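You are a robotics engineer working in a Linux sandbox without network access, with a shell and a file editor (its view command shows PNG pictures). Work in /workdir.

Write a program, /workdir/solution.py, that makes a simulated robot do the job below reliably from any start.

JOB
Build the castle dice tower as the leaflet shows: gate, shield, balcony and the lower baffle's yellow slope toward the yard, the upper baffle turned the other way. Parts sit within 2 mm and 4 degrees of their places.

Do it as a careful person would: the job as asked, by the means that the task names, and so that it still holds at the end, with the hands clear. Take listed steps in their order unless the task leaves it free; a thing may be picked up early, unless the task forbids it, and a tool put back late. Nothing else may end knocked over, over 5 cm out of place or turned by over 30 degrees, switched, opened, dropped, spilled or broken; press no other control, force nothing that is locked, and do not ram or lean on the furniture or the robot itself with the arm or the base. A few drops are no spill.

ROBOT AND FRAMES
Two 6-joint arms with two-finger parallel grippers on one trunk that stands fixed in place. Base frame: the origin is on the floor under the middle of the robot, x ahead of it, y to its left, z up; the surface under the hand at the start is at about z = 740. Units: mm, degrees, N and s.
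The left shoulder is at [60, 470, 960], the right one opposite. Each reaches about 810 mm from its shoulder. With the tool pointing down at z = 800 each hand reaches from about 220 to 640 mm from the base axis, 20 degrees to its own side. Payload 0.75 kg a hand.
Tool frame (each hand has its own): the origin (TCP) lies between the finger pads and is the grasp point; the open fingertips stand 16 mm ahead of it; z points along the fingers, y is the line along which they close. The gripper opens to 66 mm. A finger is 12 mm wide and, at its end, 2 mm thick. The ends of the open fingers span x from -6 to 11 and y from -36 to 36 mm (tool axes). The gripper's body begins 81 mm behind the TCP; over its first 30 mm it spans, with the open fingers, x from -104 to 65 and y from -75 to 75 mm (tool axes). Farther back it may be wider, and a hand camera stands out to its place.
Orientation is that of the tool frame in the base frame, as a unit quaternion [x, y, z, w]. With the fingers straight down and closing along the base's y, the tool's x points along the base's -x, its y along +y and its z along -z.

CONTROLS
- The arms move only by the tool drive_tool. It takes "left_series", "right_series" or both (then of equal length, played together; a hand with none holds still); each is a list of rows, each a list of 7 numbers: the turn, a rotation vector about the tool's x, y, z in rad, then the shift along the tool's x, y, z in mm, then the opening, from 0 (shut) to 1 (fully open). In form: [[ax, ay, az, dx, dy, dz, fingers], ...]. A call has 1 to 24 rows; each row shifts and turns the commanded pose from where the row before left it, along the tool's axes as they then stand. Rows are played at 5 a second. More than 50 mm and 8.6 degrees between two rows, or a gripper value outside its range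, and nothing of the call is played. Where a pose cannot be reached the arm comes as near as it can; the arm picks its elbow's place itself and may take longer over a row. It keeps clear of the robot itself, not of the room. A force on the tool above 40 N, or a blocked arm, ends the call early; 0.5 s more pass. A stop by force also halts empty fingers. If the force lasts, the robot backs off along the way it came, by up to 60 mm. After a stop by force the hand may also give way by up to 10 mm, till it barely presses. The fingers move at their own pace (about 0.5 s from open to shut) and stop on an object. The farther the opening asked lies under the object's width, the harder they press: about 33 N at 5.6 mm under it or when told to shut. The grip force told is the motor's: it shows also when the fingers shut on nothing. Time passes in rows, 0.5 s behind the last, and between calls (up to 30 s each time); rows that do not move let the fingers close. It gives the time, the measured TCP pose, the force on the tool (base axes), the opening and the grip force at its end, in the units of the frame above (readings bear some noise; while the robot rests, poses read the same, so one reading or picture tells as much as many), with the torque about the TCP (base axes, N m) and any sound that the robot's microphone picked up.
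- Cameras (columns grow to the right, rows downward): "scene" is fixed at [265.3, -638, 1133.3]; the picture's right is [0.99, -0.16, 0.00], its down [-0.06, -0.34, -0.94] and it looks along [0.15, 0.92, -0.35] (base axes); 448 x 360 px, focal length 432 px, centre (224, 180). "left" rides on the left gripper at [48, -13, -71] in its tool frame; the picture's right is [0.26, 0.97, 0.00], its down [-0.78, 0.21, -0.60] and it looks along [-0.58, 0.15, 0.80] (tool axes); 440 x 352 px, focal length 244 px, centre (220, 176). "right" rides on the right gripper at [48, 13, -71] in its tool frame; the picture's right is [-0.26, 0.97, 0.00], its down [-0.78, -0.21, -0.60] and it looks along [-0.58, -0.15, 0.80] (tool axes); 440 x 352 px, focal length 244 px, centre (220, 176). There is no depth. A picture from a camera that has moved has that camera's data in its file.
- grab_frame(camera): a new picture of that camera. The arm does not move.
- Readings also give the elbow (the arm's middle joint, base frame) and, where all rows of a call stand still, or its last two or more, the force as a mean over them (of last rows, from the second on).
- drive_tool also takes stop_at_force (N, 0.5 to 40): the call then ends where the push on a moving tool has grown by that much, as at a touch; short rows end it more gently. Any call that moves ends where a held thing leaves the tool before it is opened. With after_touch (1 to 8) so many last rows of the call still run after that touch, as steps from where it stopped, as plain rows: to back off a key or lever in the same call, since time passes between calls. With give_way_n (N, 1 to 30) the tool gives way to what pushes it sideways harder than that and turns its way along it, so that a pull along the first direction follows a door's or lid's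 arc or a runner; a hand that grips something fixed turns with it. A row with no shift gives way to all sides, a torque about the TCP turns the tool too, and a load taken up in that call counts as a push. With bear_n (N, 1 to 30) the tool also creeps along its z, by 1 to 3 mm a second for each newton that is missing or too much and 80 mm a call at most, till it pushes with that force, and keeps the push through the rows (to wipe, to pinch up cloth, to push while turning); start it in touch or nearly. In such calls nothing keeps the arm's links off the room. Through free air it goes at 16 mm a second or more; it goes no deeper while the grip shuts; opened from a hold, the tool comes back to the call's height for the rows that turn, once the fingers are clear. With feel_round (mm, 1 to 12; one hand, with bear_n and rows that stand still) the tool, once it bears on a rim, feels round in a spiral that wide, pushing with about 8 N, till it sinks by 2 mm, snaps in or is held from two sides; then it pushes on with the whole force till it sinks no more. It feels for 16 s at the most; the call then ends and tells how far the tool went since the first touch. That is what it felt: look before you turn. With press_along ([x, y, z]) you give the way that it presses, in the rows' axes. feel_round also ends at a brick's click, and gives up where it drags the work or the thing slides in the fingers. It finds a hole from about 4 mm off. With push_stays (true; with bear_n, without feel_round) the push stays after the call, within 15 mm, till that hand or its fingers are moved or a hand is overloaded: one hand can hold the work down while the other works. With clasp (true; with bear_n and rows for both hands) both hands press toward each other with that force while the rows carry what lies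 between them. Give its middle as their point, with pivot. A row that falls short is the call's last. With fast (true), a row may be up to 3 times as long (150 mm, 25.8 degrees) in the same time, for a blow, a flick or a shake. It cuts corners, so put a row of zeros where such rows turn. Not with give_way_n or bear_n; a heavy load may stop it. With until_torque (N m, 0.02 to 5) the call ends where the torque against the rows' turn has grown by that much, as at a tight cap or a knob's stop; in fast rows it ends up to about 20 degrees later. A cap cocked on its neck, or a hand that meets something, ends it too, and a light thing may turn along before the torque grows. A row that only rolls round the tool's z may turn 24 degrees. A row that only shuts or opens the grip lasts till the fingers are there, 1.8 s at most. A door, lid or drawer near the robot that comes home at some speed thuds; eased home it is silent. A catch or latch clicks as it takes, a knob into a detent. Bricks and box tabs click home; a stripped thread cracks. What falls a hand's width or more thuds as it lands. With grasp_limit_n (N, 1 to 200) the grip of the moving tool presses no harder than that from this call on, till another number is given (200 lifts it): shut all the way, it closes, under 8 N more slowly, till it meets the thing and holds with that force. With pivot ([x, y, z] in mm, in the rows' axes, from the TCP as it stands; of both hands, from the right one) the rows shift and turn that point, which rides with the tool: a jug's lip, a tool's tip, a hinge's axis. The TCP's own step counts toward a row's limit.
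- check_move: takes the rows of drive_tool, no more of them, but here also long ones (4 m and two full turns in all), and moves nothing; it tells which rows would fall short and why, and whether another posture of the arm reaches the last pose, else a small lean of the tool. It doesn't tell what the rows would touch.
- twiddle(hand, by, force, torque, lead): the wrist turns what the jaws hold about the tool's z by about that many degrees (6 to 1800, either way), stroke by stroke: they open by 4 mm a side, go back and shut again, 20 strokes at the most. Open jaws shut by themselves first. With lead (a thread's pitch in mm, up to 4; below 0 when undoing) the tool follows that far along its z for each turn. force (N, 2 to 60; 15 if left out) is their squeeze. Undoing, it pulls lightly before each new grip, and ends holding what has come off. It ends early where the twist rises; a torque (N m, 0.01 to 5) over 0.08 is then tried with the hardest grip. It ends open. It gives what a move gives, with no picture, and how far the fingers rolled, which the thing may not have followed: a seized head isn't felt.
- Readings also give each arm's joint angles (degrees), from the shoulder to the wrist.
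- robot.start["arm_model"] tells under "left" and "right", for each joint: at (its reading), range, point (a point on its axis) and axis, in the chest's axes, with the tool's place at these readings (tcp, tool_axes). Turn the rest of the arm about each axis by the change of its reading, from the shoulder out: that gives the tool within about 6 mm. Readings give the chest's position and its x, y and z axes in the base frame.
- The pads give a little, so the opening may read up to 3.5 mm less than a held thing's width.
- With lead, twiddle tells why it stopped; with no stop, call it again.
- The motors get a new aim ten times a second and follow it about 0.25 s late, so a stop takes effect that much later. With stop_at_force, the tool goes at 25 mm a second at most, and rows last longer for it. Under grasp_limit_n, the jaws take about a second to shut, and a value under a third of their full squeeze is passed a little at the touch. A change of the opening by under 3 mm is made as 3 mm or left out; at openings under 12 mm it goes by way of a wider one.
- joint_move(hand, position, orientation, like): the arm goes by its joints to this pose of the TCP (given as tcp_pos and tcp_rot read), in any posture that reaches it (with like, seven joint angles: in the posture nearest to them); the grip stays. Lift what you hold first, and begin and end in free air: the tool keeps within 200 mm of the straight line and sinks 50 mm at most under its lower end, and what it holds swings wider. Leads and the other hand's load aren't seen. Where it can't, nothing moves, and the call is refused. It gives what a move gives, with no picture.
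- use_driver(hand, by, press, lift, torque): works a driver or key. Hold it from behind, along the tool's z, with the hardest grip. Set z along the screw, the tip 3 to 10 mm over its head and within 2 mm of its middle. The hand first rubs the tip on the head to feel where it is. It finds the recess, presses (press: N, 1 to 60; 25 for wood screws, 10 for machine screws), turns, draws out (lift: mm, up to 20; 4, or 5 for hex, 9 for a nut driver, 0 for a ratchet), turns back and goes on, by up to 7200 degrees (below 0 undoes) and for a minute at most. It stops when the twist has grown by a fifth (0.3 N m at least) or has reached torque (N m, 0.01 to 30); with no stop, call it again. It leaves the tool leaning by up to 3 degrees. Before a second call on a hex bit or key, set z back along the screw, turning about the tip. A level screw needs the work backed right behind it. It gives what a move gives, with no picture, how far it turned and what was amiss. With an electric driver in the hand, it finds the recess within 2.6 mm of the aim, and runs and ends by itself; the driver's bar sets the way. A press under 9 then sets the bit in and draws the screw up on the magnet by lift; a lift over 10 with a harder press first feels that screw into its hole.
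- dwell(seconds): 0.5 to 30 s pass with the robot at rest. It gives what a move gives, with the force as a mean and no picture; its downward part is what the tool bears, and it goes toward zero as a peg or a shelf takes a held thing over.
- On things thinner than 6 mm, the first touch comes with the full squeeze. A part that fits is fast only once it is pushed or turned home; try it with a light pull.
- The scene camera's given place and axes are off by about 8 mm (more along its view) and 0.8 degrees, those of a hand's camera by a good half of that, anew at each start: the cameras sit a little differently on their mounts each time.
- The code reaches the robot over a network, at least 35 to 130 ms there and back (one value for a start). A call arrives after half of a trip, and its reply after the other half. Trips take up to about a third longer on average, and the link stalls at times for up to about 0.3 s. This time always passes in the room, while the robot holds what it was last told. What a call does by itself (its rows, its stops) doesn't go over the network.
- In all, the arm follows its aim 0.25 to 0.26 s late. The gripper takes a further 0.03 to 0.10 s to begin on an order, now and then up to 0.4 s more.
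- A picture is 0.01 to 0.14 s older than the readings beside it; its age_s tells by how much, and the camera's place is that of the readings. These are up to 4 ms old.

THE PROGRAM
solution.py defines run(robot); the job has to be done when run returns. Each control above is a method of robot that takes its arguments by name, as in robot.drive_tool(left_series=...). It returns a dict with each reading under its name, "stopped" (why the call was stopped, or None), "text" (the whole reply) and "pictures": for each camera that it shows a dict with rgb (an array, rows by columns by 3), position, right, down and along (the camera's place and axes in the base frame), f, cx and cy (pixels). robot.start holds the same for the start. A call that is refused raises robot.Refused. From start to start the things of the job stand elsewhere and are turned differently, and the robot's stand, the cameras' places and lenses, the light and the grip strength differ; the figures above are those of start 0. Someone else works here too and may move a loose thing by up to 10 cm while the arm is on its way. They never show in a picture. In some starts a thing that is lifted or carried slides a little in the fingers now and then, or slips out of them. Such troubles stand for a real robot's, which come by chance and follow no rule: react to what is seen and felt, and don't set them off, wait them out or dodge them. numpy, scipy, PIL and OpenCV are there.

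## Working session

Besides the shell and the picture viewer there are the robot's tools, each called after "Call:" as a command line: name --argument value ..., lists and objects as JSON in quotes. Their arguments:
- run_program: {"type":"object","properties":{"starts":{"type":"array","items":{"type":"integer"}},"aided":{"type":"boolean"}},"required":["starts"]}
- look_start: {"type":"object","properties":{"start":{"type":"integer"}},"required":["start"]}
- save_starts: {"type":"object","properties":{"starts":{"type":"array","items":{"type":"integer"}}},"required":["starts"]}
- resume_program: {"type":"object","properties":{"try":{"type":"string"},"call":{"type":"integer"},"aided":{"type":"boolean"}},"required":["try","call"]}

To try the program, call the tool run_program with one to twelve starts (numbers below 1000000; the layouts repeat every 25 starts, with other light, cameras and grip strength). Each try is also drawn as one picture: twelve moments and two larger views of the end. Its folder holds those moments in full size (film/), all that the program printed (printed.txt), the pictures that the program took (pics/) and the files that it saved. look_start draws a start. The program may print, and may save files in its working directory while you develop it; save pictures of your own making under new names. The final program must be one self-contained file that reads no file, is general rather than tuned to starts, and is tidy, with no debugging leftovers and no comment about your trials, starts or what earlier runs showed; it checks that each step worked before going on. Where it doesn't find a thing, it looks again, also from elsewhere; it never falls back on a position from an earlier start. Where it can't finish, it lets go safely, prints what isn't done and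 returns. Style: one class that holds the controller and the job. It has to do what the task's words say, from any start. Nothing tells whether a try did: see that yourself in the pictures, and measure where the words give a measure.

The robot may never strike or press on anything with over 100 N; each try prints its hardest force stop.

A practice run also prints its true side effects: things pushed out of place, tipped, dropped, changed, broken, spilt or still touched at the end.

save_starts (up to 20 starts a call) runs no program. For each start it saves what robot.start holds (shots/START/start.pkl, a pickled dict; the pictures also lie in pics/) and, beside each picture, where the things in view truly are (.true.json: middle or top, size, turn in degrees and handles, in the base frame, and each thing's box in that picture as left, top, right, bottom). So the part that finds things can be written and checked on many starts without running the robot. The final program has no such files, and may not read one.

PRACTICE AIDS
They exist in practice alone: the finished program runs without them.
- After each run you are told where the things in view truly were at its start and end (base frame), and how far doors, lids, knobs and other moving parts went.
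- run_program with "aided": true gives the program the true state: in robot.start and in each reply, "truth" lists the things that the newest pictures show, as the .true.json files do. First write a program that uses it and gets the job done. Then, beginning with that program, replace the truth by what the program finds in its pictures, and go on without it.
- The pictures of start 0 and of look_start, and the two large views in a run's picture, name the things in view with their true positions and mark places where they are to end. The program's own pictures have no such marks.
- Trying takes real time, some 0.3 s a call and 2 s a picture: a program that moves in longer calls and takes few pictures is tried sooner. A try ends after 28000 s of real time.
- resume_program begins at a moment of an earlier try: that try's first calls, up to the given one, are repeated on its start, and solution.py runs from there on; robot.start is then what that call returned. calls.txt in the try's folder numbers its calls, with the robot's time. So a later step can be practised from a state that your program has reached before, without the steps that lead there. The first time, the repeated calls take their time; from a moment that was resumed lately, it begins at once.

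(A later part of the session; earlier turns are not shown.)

```bash
cd /workdir && cat cfg.json && wc -l src/*.py && cat src/g_job.py
```

```text
{"actions":70,"troubles":10,"resume":"","repeat":4,"kinds":["turret"]}
    68 src/a_head.py
   173 src/b_shapes.py
   161 src/c_kin.py
   278 src/d_vis.py
   321 src/e_est.py
   314 src/f_move.py
   586 src/g_job.py
  1901 total

    def give_up(self, body):
        """Notes that a body isn't where it was."""
        self.hints.append(body.T[:3, 3])
        body.lost = True
        if len(body.members) == 1:
            self.forget(body)

    def update(self, pic, but=None):
        """Follows the parts in a picture; those that have gone are searched for in it."""
        for body, verdict in self.observe_all(pic, but):
            if verdict == "absent" and len(body.members) == 1:
                self.give_up(body)
        if self.missing() or self.doubtful():
            self.pictures.append(pic)
            self.discover(pic, self.missing())
            self.sort_out()

    def sight(self, arm, body):
        """Looks at a body that is being worked on."""
        pic = self.look(arm)
        if self.observe(pic, body) != "found":
            self.give_up(body)
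        self.update(pic, body)
        if body.lost:
            raise Trouble(f"the {body.kind} isn't where it was")

    def find_tower(self, pic):
        """Tries the half-built tower at places round the one where it stood."""
        tower, last, view = self.tower, self.tower.T, inverse(self.camera(pic))
        middle, guesses = apply(last, [0, RIM_Y, 0]), []
        for x, y, yaw in itertools.product(range(-90, 91, 30), range(-90, 91, 30), range(-30, 31, 15)):
            T = shift(x, y) @ last @ turn("z", yaw)
            match = paint_match(pic, [(m, view @ T @ place) for m, place in tower.members], pic.hand_mask, 20, 0.6)
            at = project(pic, apply(view, middle + [x, y, 0]))
            guesses.append((match.score / match.area, pose(np.subtract(*self.ground(pic, np.array([at + match.shift, at])))) @ T))
        for _, T in sorted(guesses, key=lambda guess: -guess[0])[:6]:
            self.reset(tower, T, ON_TABLE * [5, 5, 100, 100, 100, 20])
            m = self.measure(pic, tower)
            if m.verdict == "found" and m.fit.quality > 0.35:
                self.absorb(m)
                tower.lost = False
                return
        tower.T = last

    def search_top(self, pic):
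        """Tries whether the missing part of the next step has landed on the tower."""
        kind, place = STEPS[len(self.tower.members) - 1]
        if kind in self.missing():
            body = self.add_body(kind, self.tower.T @ place @ shift(z=3), 2.5 * ON_TOWER)
            m = self.measure(pic, body, mercy=0.3)
            if m.verdict == "found" and m.fit.quality > 0.38 and m.match.score > 0.7 * m.match.visible:
                self.absorb(m)
            else:
                self.forget(body)

    def all_there(self):
        return not self.missing() and not any(body.lost for body in self.bodies)

    def look_again(self):
        """Searches for missing parts, first round the places where they were last."""
        cells = grid(MAP_LOW, MAP_HIGH, CELL)[::4, ::4]
        near = sum(np.exp(-(norm(cells - hint[:2]) / 110) ** 2) for hint in self.hints)
        wanted = (near + 0.02) * (self.backdrop[::4, ::4] == 0)
        for count in (2, 2, 4, 8):
            if count > 2:
                self.fallen |= set(self.missing()) - {"yard"}
            for arm, T in self.viewpoints(wanted, count):
                self.inspect(arm, T)
                if "yard" not in self.missing():
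                    (self.find_tower if self.tower.lost else self.search_top)(arm.picture)
                if self.doubtful() or self.all_there():
                    return
        self.hints = []
        raise Trouble(f"can't find the {' and the '.join(self.missing() or ['tower'])}")

    # ------------------------------------------------------------ planning

    @property
    def tower(self):
        for body in self.bodies:
            if body.kind == "yard":
                return body
        raise Trouble("the yard isn't where it was")

    def in_reach(self, arm, tools):
        """Whether the arm reaches these tool poses, and also backed off and lifted from them."""
        poses = np.array([tools, tools @ shift(z=-BACK_OFF), shift(z=LIFT) @ tools])
        return within_limits(readings_for(arm.side, poses, arm.errors), SPARE).all(0)

    def has_room(self, arm, kind, T, tool, grip, obstacles):
        """Whether the open hand gets to this tool pose at a part at T, and the part can be lifted."""
        empty, laden = tool @ shift(z=np.array([0, -12, -25, -BACK_OFF])), shift(z=np.array([6, LIFT])) @ tool
        if not (self.can_take(arm, empty, grip.opening, obstacles + [(MODELS[kind], T)]) and self.can_take(arm, laden, grip.width, obstacles)):
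            return False
        apart = [(m, place) for m, place in obstacles if distance_to(m, apply(inverse(place) @ T, SKINS[kind])).min() > 3]
        return self.can_take(arm, laden, grip.width, apart, Bag(kind=kind, T=grip.held))

    def ways_to_take(self, kind, T, grips, obstacles):
        """Arms and grips for a part at the pose T, the easiest first."""
        tools, options = T @ np.array([grip.approach for grip in grips]), []
        for arm in self.arms.values():
            q = readings_for(arm.side, tools, arm.errors)
            strain = np.abs(q[:, 5]) / 400 + np.abs(q[:, 3]) / 60 + 15 / q[:, 2]
            possible = self.in_reach(arm, tools) & (tools[:, 2, 2] < -0.55)
            options += [(grips[k].cost + strain[k], arm, k) for k in np.flatnonzero(possible)]
        for _, arm, k in sorted(options, key=lambda option: option[0]):
            if can_open(kind, grips[k]) and self.has_room(arm, kind, T, tools[k], grips[k], obstacles):
                yield arm, grips[k]

    def queue(self):
        """The loose parts in the order of the steps still to do, up to the first that is missing."""
        parts = []
        for step in range(len(self.tower.members) - 1, len(STEPS)):
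            free = [body for body in self.loose(STEPS[step][0]) if not any(body is other for other in parts)]
            if not free:
                break
            parts.append(min(free, key=lambda body: norm(body.T[:3, 3] - self.site[:3, 3])))
            parts[-1].step = step
        return parts

    def place_for(self, arm, grip, step):
        """The step's place in the courtyard's frame (the turret's heading is free), if the arm reaches it."""
        kind, place = STEPS[step]
        places = place @ turn("z", np.arange(0, 360 if kind == "turret" else 1, 15))
        tools = self.site @ places @ inverse(grip.held)
        q = readings_for(arm.side, tools, arm.errors)
        for k in np.argsort(0.03 * np.abs(q[:, 5]) - q[:, 2]):
            if self.in_reach(arm, tools[k]) and self.can_take(arm, tools[k:k + 1], grip.opening, []):
                return places[k]
        return None

    def planned_tower(self, steps):
        return [(MODELS["yard"], self.site)] + [(MODELS[kind], self.site @ place) for kind, place in STEPS[:steps]]

    def direct_way(self, body, T):
        """Arm, grip and place to bring a part from the pose T to the tower when its turn comes."""
        gone = [other for other in self.bodies if other.step <= body.step]
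        for arm, grip in self.ways_to_take(body.kind, T, FITTING_GRIPS[body.kind], self.planned_tower(body.step) + self.obstacles(*gone)):
            place = self.place_for(arm, grip, body.step)
            if place is not None:
                return arm, grip, place
        return None

    def suits(self, sites):
        """Whether both arms can build a whole tower on courtyards at these poses."""
        good = (sites @ [0, RIM_Y, 0, 1])[..., 0] > 275
        for arm, (kind, place) in itertools.product(self.arms.values(), (STEPS[0], STEPS[-2])):
            good &= np.any([self.in_reach(arm, sites @ place @ inverse(grip.held)) for grip in FITTING_GRIPS[kind][:2]], 0)
        return good

    def near_yard(self, poses, kind, T):
        """Whether a part at T is too near to courtyards at these poses."""
        local = apply(inverse(poses) @ T, SKINS[kind])
        return norm(np.maximum(np.abs(local[..., :2]) - MODELS["yard"].half[:2], 0)).min(-1) < 15

    def in_the_way(self, slide, kind, T):
        """Whether the sliding courtyard, or the hand that holds it, would meet a part at T."""
        return self.near_yard(slide.poses, kind, T).any() or not self.can_take(slide.arm, slide.tools, 24, [(MODELS[kind], T)])

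    def plan_slide(self):
        """A way to slide the heavy courtyard to where both arms reach the tower, with few parts in the way."""
        tower, parts = self.tower, [body for body in self.bodies if body.kind != "yard"]
        x, y, yaw = np.mgrid[290:351:10, -20:21:10, 0:360:10].reshape(3, -1)
        sites, swing = shift(x, y, TABLE_Z) @ turn("z", yaw) @ shift(y=-RIM_Y), wrap(yaw - heading(tower.T))
        paths = pose(np.linspace(tower.T[:3, 3], sites[:, :3, 3], 12)) @ turn("z", heading(tower.T) + np.linspace(0, swing, 12))
        margins, from_leaflet = (on_map(values, apply(paths, SKINS["yard"])).min(-1) for values in (self.room, self.headroom))
        costs = np.hypot(x - 60, np.abs(y) + 470) / 25 + np.maximum(25 - margins[-1], 0) / 10 + np.abs(swing) / 200
        for body in parts:
            crowded = np.hypot(x - body.T[0, 3], y - body.T[1, 3]) < 135
            costs += np.maximum(self.near_yard(paths, body.kind, body.T).any(0), 0.7 * crowded)
        for arm in self.arms.values():
            costs += sum(1.0 - self.in_reach(arm, sites @ STEPS[-2][1] @ inverse(grip.held)) for grip in FITTING_GRIPS["crown"][:2])
        good = self.suits(sites) & (margins[6:] > 0).all(0) & (from_leaflet >= np.minimum(from_leaflet[0] - 5, 25)).all(0)
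        best, options = [k for k in np.argsort(costs) if good[k]][:40], []
        for arm, grip in itertools.islice(self.ways_to_take("yard", tower.T, MOVING_GRIPS["yard"], self.obstacles(tower)), 12):
            for k in best:
                tools = self.as_far_as_possible(arm, paths[:, k] @ inverse(grip.held))
                if len(tools) > 3:
                    cost = costs[k] + 0.4 * grip.cost + (len(tools) < 12) * (3 - len(tools) / 6)
                    options.append(Bag(arm=arm, grip=grip, poses=paths[:, k], tools=tools, cost=cost))
        return min(sorted(options, key=lambda slide: slide.cost)[:12], default=None,
                   key=lambda slide: slide.cost + sum(self.in_the_way(slide, body.kind, body.T) for body in parts) / 2)

    def as_far_as_possible(self, arm, tools):
        """The first of these tool poses, as long as the hand can follow them and leave them."""
        q = readings_for(arm.side, tools, arm.errors)
        fine = self.in_reach(arm, tools) & (np.abs(np.diff(q, axis=0, prepend=q[:1])) < 40).all(1)
        for back in (0, BACK_OFF):
            fine[fine] = self.clearance(arm, readings_for(arm.side, tools[fine] @ shift(z=-back), arm.errors), 24, []) > 0
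        return tools[:np.argmin([*fine, False])]

    def plan_move(self, kind, ways, targets, costs, obstacles, accept=lambda T: True):
        """Arm, grip and target for moving a part to one of the target poses."""
        options = []
        for rank, (arm, grip) in enumerate(itertools.islice(ways, 10)):
            tools = targets @ inverse(grip.held)
            q = readings_for(arm.side, tools, arm.errors)
            total = np.where(self.in_reach(arm, tools), costs + 0.4 * grip.cost + 0.03 * rank + np.abs(q[:, 3]) / 80, np.inf)
            order = np.argsort(total)[:np.isfinite(total).sum()]
            options += [(total[k], arm, grip, targets[k]) for k in [*order[:40], *order[40 + rank::19]]]
        for _, arm, grip, T in sorted(options, key=lambda option: option[0]):
            if self.has_room(arm, kind, T, T @ inverse(grip.held), grip, obstacles) and accept(T):
                return arm, grip, T
        return None

    def free_spots(self, kind, obstacles):
        """Poses on the table well away from its edges and from the obstacles, with a cost for each."""
        spots = grid((270, -560), (570, 561), 20).reshape(-1, 2)
        points = np.c_[spots, np.full(len(spots), TABLE_Z + 8)]
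        room = np.min([norm(np.maximum(np.abs(apply(inverse(T), points) - m.centre)[:, :2] - m.half[:2], 0)) for m, T in obstacles], 0)
        room -= norm(MODELS[kind].half[:2])
        reach = np.min([norm(spots - shoulder[:2]) for shoulder in SHOULDERS.values()], 0)
        edge = on_map(self.room, spots)
        costs = (3 * np.exp(-room / 20) + 3 * np.exp((55 - edge) / 20) + ((reach - 400) / 110) ** 2
                 + 3 * np.exp((140 - norm(spots - apply(self.site, [0, RIM_Y, 0])[:2])) / 30))
        order = np.array([k for k in np.argsort(costs) if room[k] > 12 and edge[k] > 50], int)
        best = np.r_[order[spots[order, 1] > 0][:120], order[spots[order, 1] <= 0][:120]]
        poses = shift(*spots[best].T[..., None], TABLE_Z) @ turn("z", np.arange(0, 360, 15))
        return poses.reshape(-1, 4, 4), np.repeat(costs[best], 24)

    def plan_aside(self, body, slide):
        """A move of a part, out of the courtyard's way, to a spot from which it can go straight to the tower."""
        obstacles = self.obstacles(body) + self.planned_tower(0)
        spots, costs = self.free_spots(body.kind, obstacles + ([(MODELS["yard"], T) for T in slide.poses] if slide else []))
        if body.T[2, 2] < 0.8:
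            return self.plan_righting(body, spots, costs)
        ways = self.ways_to_take(body.kind, body.T, MOVING_GRIPS[body.kind], self.obstacles(body))
        return self.plan_move(body.kind, ways, spots, costs + norm(spots[:, :2, 3] - body.T[:2, 3]) / 400, obstacles,
                              lambda T: self.direct_way(body, T) and not (slide and self.in_the_way(slide, body.kind, T)))

    def plan_righting(self, body, spots, costs):
        """A move that stands a fallen part up, or else lays it so that the next move gets it further."""
        kind, obstacles, onward = body.kind, self.obstacles(body), []
        for rest in RESTS[kind][:2] + [nearest_rest(kind, body.T)]:
            grips = [grip for grip in TUMBLING_GRIPS[kind] if (rest @ inverse(grip.held))[2, 2] < -0.65]
            move = self.plan_move(kind, self.ways_to_take(kind, body.T, grips, obstacles), spots @ rest, costs, obstacles,
                                  lambda T: not onward or any(self.ways_to_take(kind, T, onward, obstacles)))
            if move:
                return move
            onward += grips
        return None

    def blockers(self, body):
        """The parts that hinder taking a body, for the grip that has fewest."""
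        others = [other for other in self.loose() if other is not body and other is not self.tower]
        ways = self.ways_to_take(body.kind, body.T, MOVING_GRIPS[body.kind], self.obstacles(body, *others))
        groups = [[other for other in others if not self.has_room(arm, body.kind, body.T, body.T @ grip.approach, grip,
< truncated lines 259-294 >
...--------------------------------------------------------- handling the parts

    def reach_for(self, arm, body, grip):
        self.set_fingers(arm, grip.opening)
        self.travel(arm, body.T @ grip.approach @ shift(z=-BACK_OFF))
        self.loosen(body, ON_TABLE * [3, 3, 1, 1, 1, 15])
        self.sight(arm, body)
        slack, arm.engaged = np.array([1.5, 1.2, 2.5, 1.5, 1.5, 1.5]), True
        self.glide(arm, body.T @ grip.approach @ shift(z=-40))
        self.settle(arm, body.T @ grip.approach @ shift(z=-40), np.eye(4), 1.3 * slack, 3)
        self.glide(arm, body.T @ grip.approach)
        self.settle(arm, body.T @ grip.approach, np.eye(4), slack, 3)
        self.sight(arm, body)

    def nudge(self, body, arm, grip):
        self.note(f"pushing the {body.kind} round with the {arm.side} hand")
        self.reach_for(arm, body, grip)
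        self.set_fingers(arm, 66)
        self.give_up(body)
        self.withdraw(arm)
        self.update(self.look(arm))

    def grasp(self, arm, body, grip):
        self.reach_for(arm, body, grip)
        off = untwist(inverse(self.tool(arm)) @ body.T @ grip.approach) * [1, 0, 1, 0, 1, 0]
        self.set_fingers(arm, 0)
        if abs(arm.gap + 1 - grip.width) > 3:
            self.set_fingers(arm, grip.opening)
            self.loosen(body, ON_TABLE * 8)
            body.misses += 1
            if body.misses > 1:
                self.give_up(body)
            raise Trouble(f"no proper grip on the {body.kind}")
        self.forget(body)
        arm.held = Bag(kind=body.kind, T=twist(off) @ grip.held, gap=arm.gap, grip=grip)

    def take(self, arm, body, grip):
        grip.cost += 1  # stays if this fails, so that other grips get their turn
        self.grasp(arm, body, grip)
        self.withdraw(arm)
        self.look(arm)
        if arm.held.quality < 0.2:
            raise Trouble(f"the {body.kind} doesn't lie in the fingers as it should")
        grip.cost -= 1

    def withdraw(self, arm):
        """Takes the hand out from among the parts: a held part straight up, empty fingers back along their length."""
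        self.retreat(arm, shift(z=LIFT) @ self.tool(arm) if arm.held else self.tool(arm) @ shift(z=-BACK_OFF))
        if arm.held and self.clearance(arm, arm.q[None], arm.gap, self.obstacles(), arm.held)[0] < 0:
            self.retreat(arm, shift(z=15) @ self.tool(arm))
        arm.engaged = False

    def let_go(self, arm, T, doubt):
        """Leaves the held part, expected at the pose T, and backs off."""
        held, arm.held = arm.held, None
        body = self.add_body(held.kind, T, doubt)
        self.set_fingers(arm, held.grip.opening)
        self.withdraw(arm)
        return body

    def holds(self, arm):
        """The present grip, allowing for all, part or none of the way the part has turned in it; the table does the rest."""
        held = arm.held
        turned = untwist(inverse(PADS) @ held.T @ inverse(held.grip.held) @ PADS) * [0, 0, 0, 1, 1, 0]
        return [Bag(**vars(held.grip) | dict(held=PADS @ twist(-share * turned) @ inverse(PADS) @ held.T, cost=share * norm(turned)))
                for share in (0, 0.25, 0.5, 1) if share * norm(turned) < 25]

    def leave(self, arm):
        """Lets go of a part that rests on the table and looks where it is."""
        doubt = [8, 8, 4, 4, 4, 20] if arm.held.kind == "yard" else 4
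        self.sight(arm, self.let_go(arm, on_table(arm.held.kind, self.tool(arm) @ arm.held.T), ON_TABLE * doubt))

    def somewhere(self, arm):
        """A pose on the table in which the held part can be left."""
        kind, obstacles = arm.held.kind, self.obstacles()
        spots, costs = self.free_spots(kind, obstacles)
        for rest in RESTS[kind]:
            move = self.plan_move(kind, [(arm, grip) for grip in self.holds(arm)], spots @ rest, costs, obstacles)
            if move:
                return move[2]
        raise Trouble(f"no room to put the {kind} down")

    def put_down(self, arm, T):
        def tool(rise):
            tools = T @ inverse(np.array([grip.held for grip in self.holds(arm)]))
            possible = (tool for tool in tools if self.can_take(arm, shift(z=np.array([2, LIFT])) @ tool, arm.gap, []))
            return shift(z=rise) @ next(possible, tools[-1])

        self.travel(arm, tool(LIFT))
        self.update(self.look(arm))
        if any(distance_to(m, apply(inverse(place) @ T, SKINS[arm.held.kind])).min() < 5 for m, place in self.obstacles()):
            raise Trouble(f"the spot for the {arm.held.kind} has been taken")
        arm.engaged = True
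        self.glide(arm, tool(6))
        self.settle(arm, tool(6), arm.held.T, np.array([2, 2, 2.5, 1, 1, 1.5]), 2)
        self.glide(arm, shift(z=-7.5) @ tool(6), 3, False)
        self.leave(arm)

    def slide_yard(self, slide):
        arm = slide.arm
        self.note(f"sliding the yard with the {arm.side} hand")
        self.grasp(arm, self.tower, slide.grip)
        tools = slide.poses[1:len(slide.tools)] @ inverse(arm.held.T)
        stations = readings_for(arm.side, shift(z=4) @ tools, arm.errors)
        if not self.hints and within_limits(stations).all():
            stations = [arm.q, *stations]
            self.follow(arm, np.vstack([np.linspace(a, b, int(2.5 * self.steps_between(arm, a, b)) + 2)[1:]
                                        for a, b in zip(stations, stations[1:])]), False)
            self.glide(arm, tools[-1], 4, False)
        self.leave(arm)

    def move(self, body, arm, grip, T):
        self.note(f"moving the {body.kind} with the {arm.side} hand")
        self.take(arm, body, grip)
        self.put_down(arm, T)

    def lookout(self, arm, tool):
        """A tool pose near the given one from which the tower's top shows best past the held part."""
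        pic, best = Bag(**vars(arm.picture)), (np.inf, shift(z=LIFT) @ tool)
        obstacles, tower = self.obstacles(), self.tower
        for x, y, z in itertools.product((-40, -20, 0, 30), (-45, 0, 45), (22, 45)):
            T = shift(z=z) @ tool @ shift(x, y)
            if self.can_take(arm, T[None], arm.gap, obstacles, arm.held):
                view = inverse(T @ arm.mount) @ tower.T
                pic.up, count = view[:3, 2], len(tower.members)
                e = outline(pic, [(m, view @ place) for m, place in tower.members] + pic.hand, range(max(0, count - 2), count))
                motion = edge_motion(pic, e, inverse(T @ arm.mount) @ tool @ arm.held.T)
                doubt = np.linalg.inv((motion.T * e.weight / 8) @ motion + np.diag([0.1, 0.1, 0.5, 4, 4, 0.3]))
                best = min(best, (np.trace(doubt[:3, :3]) + (x * x + y * y + z * z) / 300 ** 2, T), key=lambda option: option[0])
        return best[1]

    def tool_for(self, arm, place, rise=0):
        return self.tower.T @ shift(z=rise) @ place @ inverse(arm.held.T)

    def standoff(self, place, T):
        """How high the highest corner of a part at T stands over its place on the tower."""
        miss = untwist(inverse(self.tower.T @ place) @ T)
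        return miss[2] + 0.5 * np.abs(miss[3:5]).sum()

    def approach(self, arm, place):
        """Brings the held part just over a place and looks at both once more."""
        for _ in range(3):
            self.glide(arm, self.tool_for(arm, place, 9))
            self.sight(arm, self.tower)
            if norm(untwist(inverse(self.tool(arm)) @ self.tool_for(arm, place, 9)) * [1, 1, 0.6, 1.5, 1.5, 1.5]) < 5:
                return

    def lead_in(self, arm, place):
        """Dips one corner of the tilted part past its mate and leans it there, which lines up the other corners."""
        way = LEAD_IN[arm.held.kind]
        side = np.sign(apply(inverse(self.tower.T @ place), SHOULDERS[arm.side]) * way.corner)
        corner = shift(*side * way.corner)
        tilted = corner @ turn("y", side[0] * way.tilt[0]) @ turn("x", -side[1] * way.tilt[1]) @ inverse(corner)
        clear, lean = (place @ shift(*way.at + side * offset) @ tilted for offset in (way.clear, way.lean))
        self.approach(arm, clear)
        self.settle(arm, self.tool_for(arm, clear, 8), arm.held.T @ corner, np.array([1.1, 1.1, 3, 1.2, 1.2, 1]), 4)
        for target, free in ((clear, True), (lean, False)):
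            self.glide(arm, self.tool_for(arm, target), 3, free)
            self.settle(arm, self.tool_for(arm, target), arm.held.T @ corner, np.array([1.4, 1.4, 1.3, 1.5, 1.5, 1.5]), 3, free)
        if way.dip:
            self.glide(arm, self.tool_for(arm, lean, -way.dip), 1.5, False)
        level = place @ shift(*np.multiply(way.at, [1, 1, 0]) + side * way.level)
        self.glide(arm, self.tool_for(arm, level, way.at[2] - max(4, way.dip + 1)), 1.5, False)

    def slide_down(self, arm, place):
        """Lets the gate, once it is over the ramp, down along the ramp's back onto the courtyard."""
        self.glide(arm, self.tool_for(arm, place @ shift(y=0.5), 13), 2, False)
        self.sight(arm, self.tower)
        if self.standoff(place, self.tool(arm) @ arm.held.T) < 22:
            place = place @ shift(y=-0.8)
            self.glide(arm, self.tool_for(arm, place, 8), 3, False)
            self.settle(arm, self.tool_for(arm, place, 8), arm.held.T, np.array([1.2, 0.8, 3, 1.2, 1.2, 1]), 3, False)
            self.glide(arm, self.tool_for(arm, place, -1.5), 1.5, False)

    def slip_on(self, arm, place):
        """Aims the turret closely and lowers it by the shoulder alone, which is the steadiest way."""
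        self.approach(arm, place @ shift(z=6))
        self.settle(arm, self.tool_for(arm, place, 11), arm.held.T, np.array([0.5, 0.5, 2, 2, 2, 20]), 10)
        angle = np.degrees(13 / norm(self.tool(arm)[:2, 3] - SHOULDERS[arm.side][:2]))
        self.follow(arm, arm.q + np.linspace(0, 1, 7)[1:, None] * [0, angle, 0, 0, 0, 0], False)

    def seat(self, arm, place):
        """Lowers the held part into its place; gives whether it went in."""
        kind = arm.held.kind
        over = 21 if kind == "gate" else 2
        self.travel(arm, self.lookout(arm, self.tool_for(arm, place, over)))
        self.sight(arm, self.tower)
        arm.engaged = True
        for _ in range(6):
            if norm(untwist(arm.held.T @ inverse(arm.held.grip.held))[3:]) > 16:
                break
            self.glide(arm, self.tool_for(arm, place, over + 17))
            (self.slip_on if kind == "turret" else self.lead_in)(arm, place)
            self.loosen(self.tower, ON_TABLE * 1.5)
            if kind == "gate":
                self.slide_down(arm, place)
            if 2.5 < self.standoff(place, self.tool(arm) @ arm.held.T) < 8:
                self.glide(arm, self.tool_for(arm, place, -2.5), 1.5, False)
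            self.sight(arm, self.tower)
            if self.standoff(place, self.tool(arm) @ arm.held.T) < PROUD[kind]:
                return True
        return False

    def build_on(self, body, arm, grip, place):
        self.note(f"putting the {body.kind} on with the {arm.side} hand")
        self.take(arm, body, grip)
        tower = self.tower
        if not self.seat(arm, place):
            if len(tower.members) > 1:
                self.recover()
                _, below = tower.members.pop()
                self.check_seat(arm, self.add_body(STEPS[body.step - 1][0], tower.T @ below, ON_TOWER), below, (90, -90))
            raise Trouble(f"the {body.kind} doesn't go in")
        body = self.let_go(arm, tower.T @ place, ON_TOWER)
        self.loosen(tower, ON_TABLE * 1.5)
        self.check_seat(arm, body, place, (None, 90, -90))

    def check_seat(self, arm, body, place, sides):
        """Counts a part in with the tower once it is seen in its place, from above (None) or from a side."""
        tower = self.tower
        for side in sides:
            if side:
                arm, T = self.vantage(tower.T @ place @ turn("z", side) @ shift(z=10), 0.75)
                self.set_fingers(arm, 66)
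                self.travel(arm, T)
                self.reset(body, tower.T @ place, ON_TOWER)
            pic = self.look(arm)
            verdicts = {self.observe(pic, tower), self.observe(pic, body)}
            miss = untwist(inverse(tower.T @ place) @ body.T)
            if verdicts == {"found"} and norm(miss[:2]) < 2.5 and self.standoff(place, body.T) < 3.5:
                self.forget(body)
                tower.members.append((MODELS[body.kind], place @ twist(np.clip(miss, -0.5, 0.5) * [1, 1, 0, 0, 0, 1])))
                return
        raise Trouble(f"the {body.kind} doesn't sit right")

    # ------------------------------------------------------------ the job

    def begin(self):
        for arm in self.arms.values():
            self.take_aim(arm)
        self.survey()

    def done(self):
        return any(len(body.members) > len(STEPS) for body in self.bodies)

    def recover(self):
        """Brings both hands into a known state, empty and clear of the parts."""
        for arm in self.arms.values():
            if arm.aim is None:
                self.take_aim(arm)
            if arm.held and self.slipped(arm):
                self.hints.append((self.tool(arm) @ arm.held.T)[:3, 3])
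                self.fallen |= {arm.held.kind} - {"yard"}
                arm.held = None
            if not arm.held and arm.opening == 0:
                self.set_fingers(arm, 24 if arm.gap < 12 else 66)
            if arm.held and arm.held.kind == "yard":
                self.leave(arm)
            if arm.engaged:
                self.withdraw(arm)
            if arm.held:
                self.put_down(arm, self.somewhere(arm))

    def can_go_on(self):
        return "yard" not in self.missing() and not self.tower.lost and bool(self.loose(STEPS[len(self.tower.members) - 1][0]))

    def advance(self):
        self.recover()
        if self.doubtful():
            self.peek(self.doubtful()[0])
        elif self.hints and not self.all_there() or not self.can_go_on():
            self.look_again()
        else:
            self.hints = []
            self.next_action()()

    def attempt(self, action):
        try:
            action()
            return True
        except (Trouble, self.robot.Refused, ValueError, cv2.error) as trouble:
            self.note(str(trouble))
            return False

    def work(self):
        troubles = 0
        for _ in range(80):
            if self.done() or troubles >= 20:
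                break
            troubles += not self.attempt(self.advance if self.backdrop is not None else self.begin)
        self.finish()

    def finish(self):
        if not any(self.attempt(self.recover) for _ in range(3)):
            self.note("a hand isn't clear")
        for arm in self.arms.values():
            self.attempt(lambda: self.park(arm))
        built = max([len(body.members) - 1 for body in self.bodies], default=0)
        print("Not done: " + ", ".join(kind for kind, _ in STEPS[built:]) if built < len(STEPS) else "The tower is built.")


def run(robot):
    Castle(robot).work()
```

```bash
cd /workdir && cat src/a_head.py && cat wrap.py && cat drive.py && cat stub.py && cat mk.sh sm.sh
```

```text
"""Builds the castle dice tower with two arms and their hand cameras.

Parts are found by matching their shapes to the pictures. One Kalman filter holds the parts'
poses and the errors of both arms, so every look also calibrates the arm that took it.
Units are mm and degrees; a pose is a 4 x 4 matrix; a twist is a shift and a rotation vector.
"""
import heapq
import itertools
from types import SimpleNamespace as Bag

import cv2
import numpy as np
from scipy.ndimage import distance_transform_edt, map_coordinates
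from scipy.optimize import minimize
from scipy.spatial import ConvexHull
from scipy.spatial.transform import Rotation


# ---------------------------------------------------------------- poses

def pose(position=(0, 0, 0), rotation=np.eye(3)):
    position, rotation = np.asarray(position, float), np.asarray(rotation)
    T = np.zeros(np.broadcast_shapes(position.shape[:-1], rotation.shape[:-2]) + (4, 4))
    T[..., :3, :3], T[..., :3, 3], T[..., 3, 3] = rotation, position, 1
    return T


def shift(x=0, y=0, z=0):
    return pose(np.stack(np.broadcast_arrays(x, y, z), -1))


def turn(axis, degrees):
    i, j = {"x": (1, 2), "y": (2, 0), "z": (0, 1)}[axis]
    c, s = np.cos(np.radians(degrees)), np.sin(np.radians(degrees))
    T = np.zeros(np.shape(degrees) + (4, 4)) + np.eye(4)
    T[..., i, i], T[..., i, j], T[..., j, i], T[..., j, j] = c, -s, s, c
    return T


def inverse(T):
    back = np.swapaxes(T[..., :3, :3], -1, -2)
    return pose(-(back @ T[..., :3, 3:])[..., 0], back)


def apply(T, points):
    return np.asarray(points) @ np.swapaxes(T[..., :3, :3], -1, -2) + (T[..., None, :3, 3] if T.ndim > 2 else T[:3, 3])


def twist(d):
    return pose(d[..., :3], Rotation.from_rotvec(np.radians(d[..., 3:])).as_matrix())


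def untwist(T):
    return np.concatenate([T[..., :3, 3], np.degrees(Rotation.from_matrix(T[..., :3, :3]).as_rotvec())], -1)


def heading(T):
    return np.degrees(np.arctan2(T[..., 1, 0], T[..., 0, 0]))


def wrap(degrees):
    return (degrees + 180) % 360 - 180


def norm(v):
    return np.linalg.norm(v, axis=-1)


# development wrapper: logs, checkpoints, resume
import os,sys,pickle,time,json,traceback,copyreg,io,linecache
os.environ['OMP_NUM_THREADS']=os.environ['OPENBLAS_NUM_THREADS']='1'
from h import *
linecache.getline(C.__file__,1)
ALL={**MODELS,**{('f',k):v for k,v in FINGERS.items()}}
class P(pickle.Pickler):
    def persistent_id(s,o):
        for k,v in ALL.items():
            if o is v: return k
        if isinstance(o,(Rob,io.IOBase)): return 'x'
class U(pickle.Unpickler):
    def persistent_load(s,k): return ALL.get(k)
def thin(pic):
    d={k:v for k,v in vars(pic).items() if k not in('rgb','tint','odds')}; return Bag(**d)
def fatten(pic):
    vars(pic).update(vars(make_picture(pic.shot,pic.arm.table))); return pic
def dump(c,f):
    pics=c.pictures; ap={s:getattr(a,'picture',None) for s,a in c.arms.items()}
    c.pictures=[thin(p) for p in pics]
    for s,a in c.arms.items(): a.picture=thin(ap[s]) if ap[s] else None
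    with open(f,'wb') as o: P(o).dump(vars(c))
    c.pictures=pics
    for s,a in c.arms.items(): a.picture=ap[s]
def undump(f,cls=None):
    c=object.__new__(cls or Castle); vars(c).update(U(open(f,'rb')).load())
    for p in c.pictures+[a.picture for a in c.arms.values() if a.picture]: fatten(p)
    return c
class Rob:
    def __init__(s,r,n=0): s.r=r; s.n=n; s.start=r.start; s.Refused=r.Refused; s.truth=None; s.drop=0; s.last=r.start
    def __getattr__(s,k):
        f=getattr(s.r,k)
        def g(**a):
            s.n+=1
            if k=='drive_tool' and s.drop:
                rows=list(a.values())[0]
                if len(rows)>6:
                    i=np.random.randint(0,len(rows)-5)
                    for r in rows[i:i+3]: r[6]=min(1,(s.drop+5)/66)
                    s.drop=0
            o=f(**a)
            if k=='grab_frame': s.truth=o.get('truth')
            else: s.last=o
            return o
        return g
def F(v): return ' '.join(str(np.round(x,2)) if not isinstance(x,str) else x for x in v)
class Dev(Castle):
    def trace(s,*v): print(f'  [{s.robot.n} {s.clock:.0f}s]',F(v),file=s.log,flush=True)
    def note(s,t): print(f'[{s.robot.n} {s.clock:.0f}s {time.time()-s.t0:.0f}r]',t,file=s.log,flush=True)
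    def look(s,arm):
        pic=s.snap(arm); s.k+=1
        # state before the picture is used, for replay
        keep=s.pictures; s.pictures=[]; maps=s.backdrop,s.room,s.headroom; s.backdrop=s.room=s.headroom=None
        s.raw=pic; s.truth=s.robot.truth; dump(s,f'look{s.k:03d}.pkl'); s.pictures=keep; s.backdrop,s.room,s.headroom=maps; s.raw=None
        before=arm.held.T if arm.held else None
        s.develop(pic); s.trace(f'look{s.k}',*(['held',arm.held.quality,untwist(arm.held.T@inverse(before))] if arm.held else []))
        return pic
    def observe(s,pic,body):
        m=s.measure(pic,body)
        if m.verdict=='found': s.absorb(m)
        if s.k and (getattr(s,'focus',None)==body.slot or m.verdict=='absent' or m.verdict=='found' and (getattr(s,'focus',None) is None or np.abs(m.offset[:3]).max()>3)):
            s.trace('    ',body.kind,m.verdict,*([m.fit.quality,m.match.score/max(1,m.match.visible),int(m.fit.length),m.offset] if getattr(m,'fit',None) else []))
        return m.verdict
    def sight(s,arm,body):
        s.focus=body.slot
        try: return super().sight(arm,body)
        finally: s.focus=None
    def settle(s,arm,T,point,slack,tries,free=True):
        n=s.robot.n; e0=untwist(inverse(T@point)@s.tool(arm)@point); r=super().settle(arm,T,point,slack,tries,free)
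        s.trace('  settle',s.robot.n-n,e0,'>',untwist(inverse(T@point)@s.tool(arm)@point),r); return r
    def seat(s,arm,place):
        for i in range(s.repeat*(arm.held.kind in s.cfg.get('kinds',STOCK))):
            super().seat(arm,place); s.withdraw(arm)
        return super().seat(arm,place)
    def lead_in(s,arm,place):
        V=s.cfg.get('variants',{}).get(arm.held.kind)
        if V:
            s.nv=getattr(s,'nv',os.getpid())+1; vars(LEAD_IN[arm.held.kind]).update(V[s.nv%len(V)]); s.trace('VAR',s.nv%len(V))
        super().lead_in(arm,place)
    def standoff(s,place,T):
        f=sys._getframe(1)
        if f.f_code.co_name=='seat' and 'PROUD' in linecache.getline(f.f_code.co_filename,f.f_lineno): s.trace('TRY',f.f_locals['kind'])
        s.trace('standoff',untwist(inverse(s.tower.T@place)@T)); return super().standoff(place,T)
    def take(s,arm,body,grip):
        super().take(arm,body,grip)
        s.drops=getattr(s,'drops',[])
        if s.drops.count(body.kind)<1 and np.random.rand()<s.cfg.get('drop',{}).get(body.kind,0):
            s.drops.append(body.kind); s.robot.drop=arm.gap; s.note('DROP')
    def advance(s):
        dump(s,f'ck{s.robot.n:04d}.pkl'); super().advance()
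def run(robot):
    cfg=json.load(open('/workdir/cfg.json')); rob=Rob(robot); t0=time.time()
    if robot.start['clock']>0.5:
        c=undump(cfg['resume'],Dev); rob.n=int(cfg['resume'][-8:-4]); c.robot=rob; c.read(robot.start); c.resumed=True
    else: c=Dev(rob); c.k=0; c.resumed=False; c.room=None
    c.log=open('log.txt','w'); c.t0=t0; c.cfg=cfg; np.random.seed(os.getpid()); c.repeat=cfg.get('repeat',0)
    try: exec(open('/workdir/drive.py').read(),{**globals(),'c':c,'cfg':cfg})
    except Exception: traceback.print_exc(file=c.log); print(traceback.format_exc()[-300:])
    dump(c,f'ck{rob.n:04d}.pkl'); c.note('end'); print('calls',rob.n,'real %.0f'%(time.time()-t0),'members',[len(b.members) for b in c.bodies if b.kind=='yard'])
if not c.resumed: c.begin()
c.note('found '+' '.join(f"{b.kind}({b.T[0,3]:.0f},{b.T[1,3]:.0f},{heading(b.T):.0f};{b.lead:.0f})" for b in c.bodies))
tr=0
for i in range(cfg['actions']):
    if c.done() or any(len(b.members)>=cfg.get('until',99) for b in c.bodies): break
    try: c.advance()
    except Trouble as t:
        c.note('TROUBLE '+str(t)); tr+=1+3*('t find' in str(t))
        if tr>=cfg.get('troubles',3): break
import sys; sys.path.insert(0,'/workdir')
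from wrap import run
#!/bin/bash
cd /workdir; cat src/[a-z]_*.py > castle.py
#!/bin/bash
# summary of runs: sm.sh 017
for d in /workdir/runs/$1_start*; do echo "== $d"; grep -v "^  \|found" $d/log.txt | sed 's/ with the / /; s/ hand$//; s/putting the /+/; s/moving the /mv /; s/: stopped in row \([0-9]*\).*/ r\1/; s/ on / /' | awk '{printf "%s | ", $0} END {print ""}' | sed 's/\[\([0-9]*\) [0-9]*s [0-9]*r\]/\1/g' | cut -c1-1500; done
```

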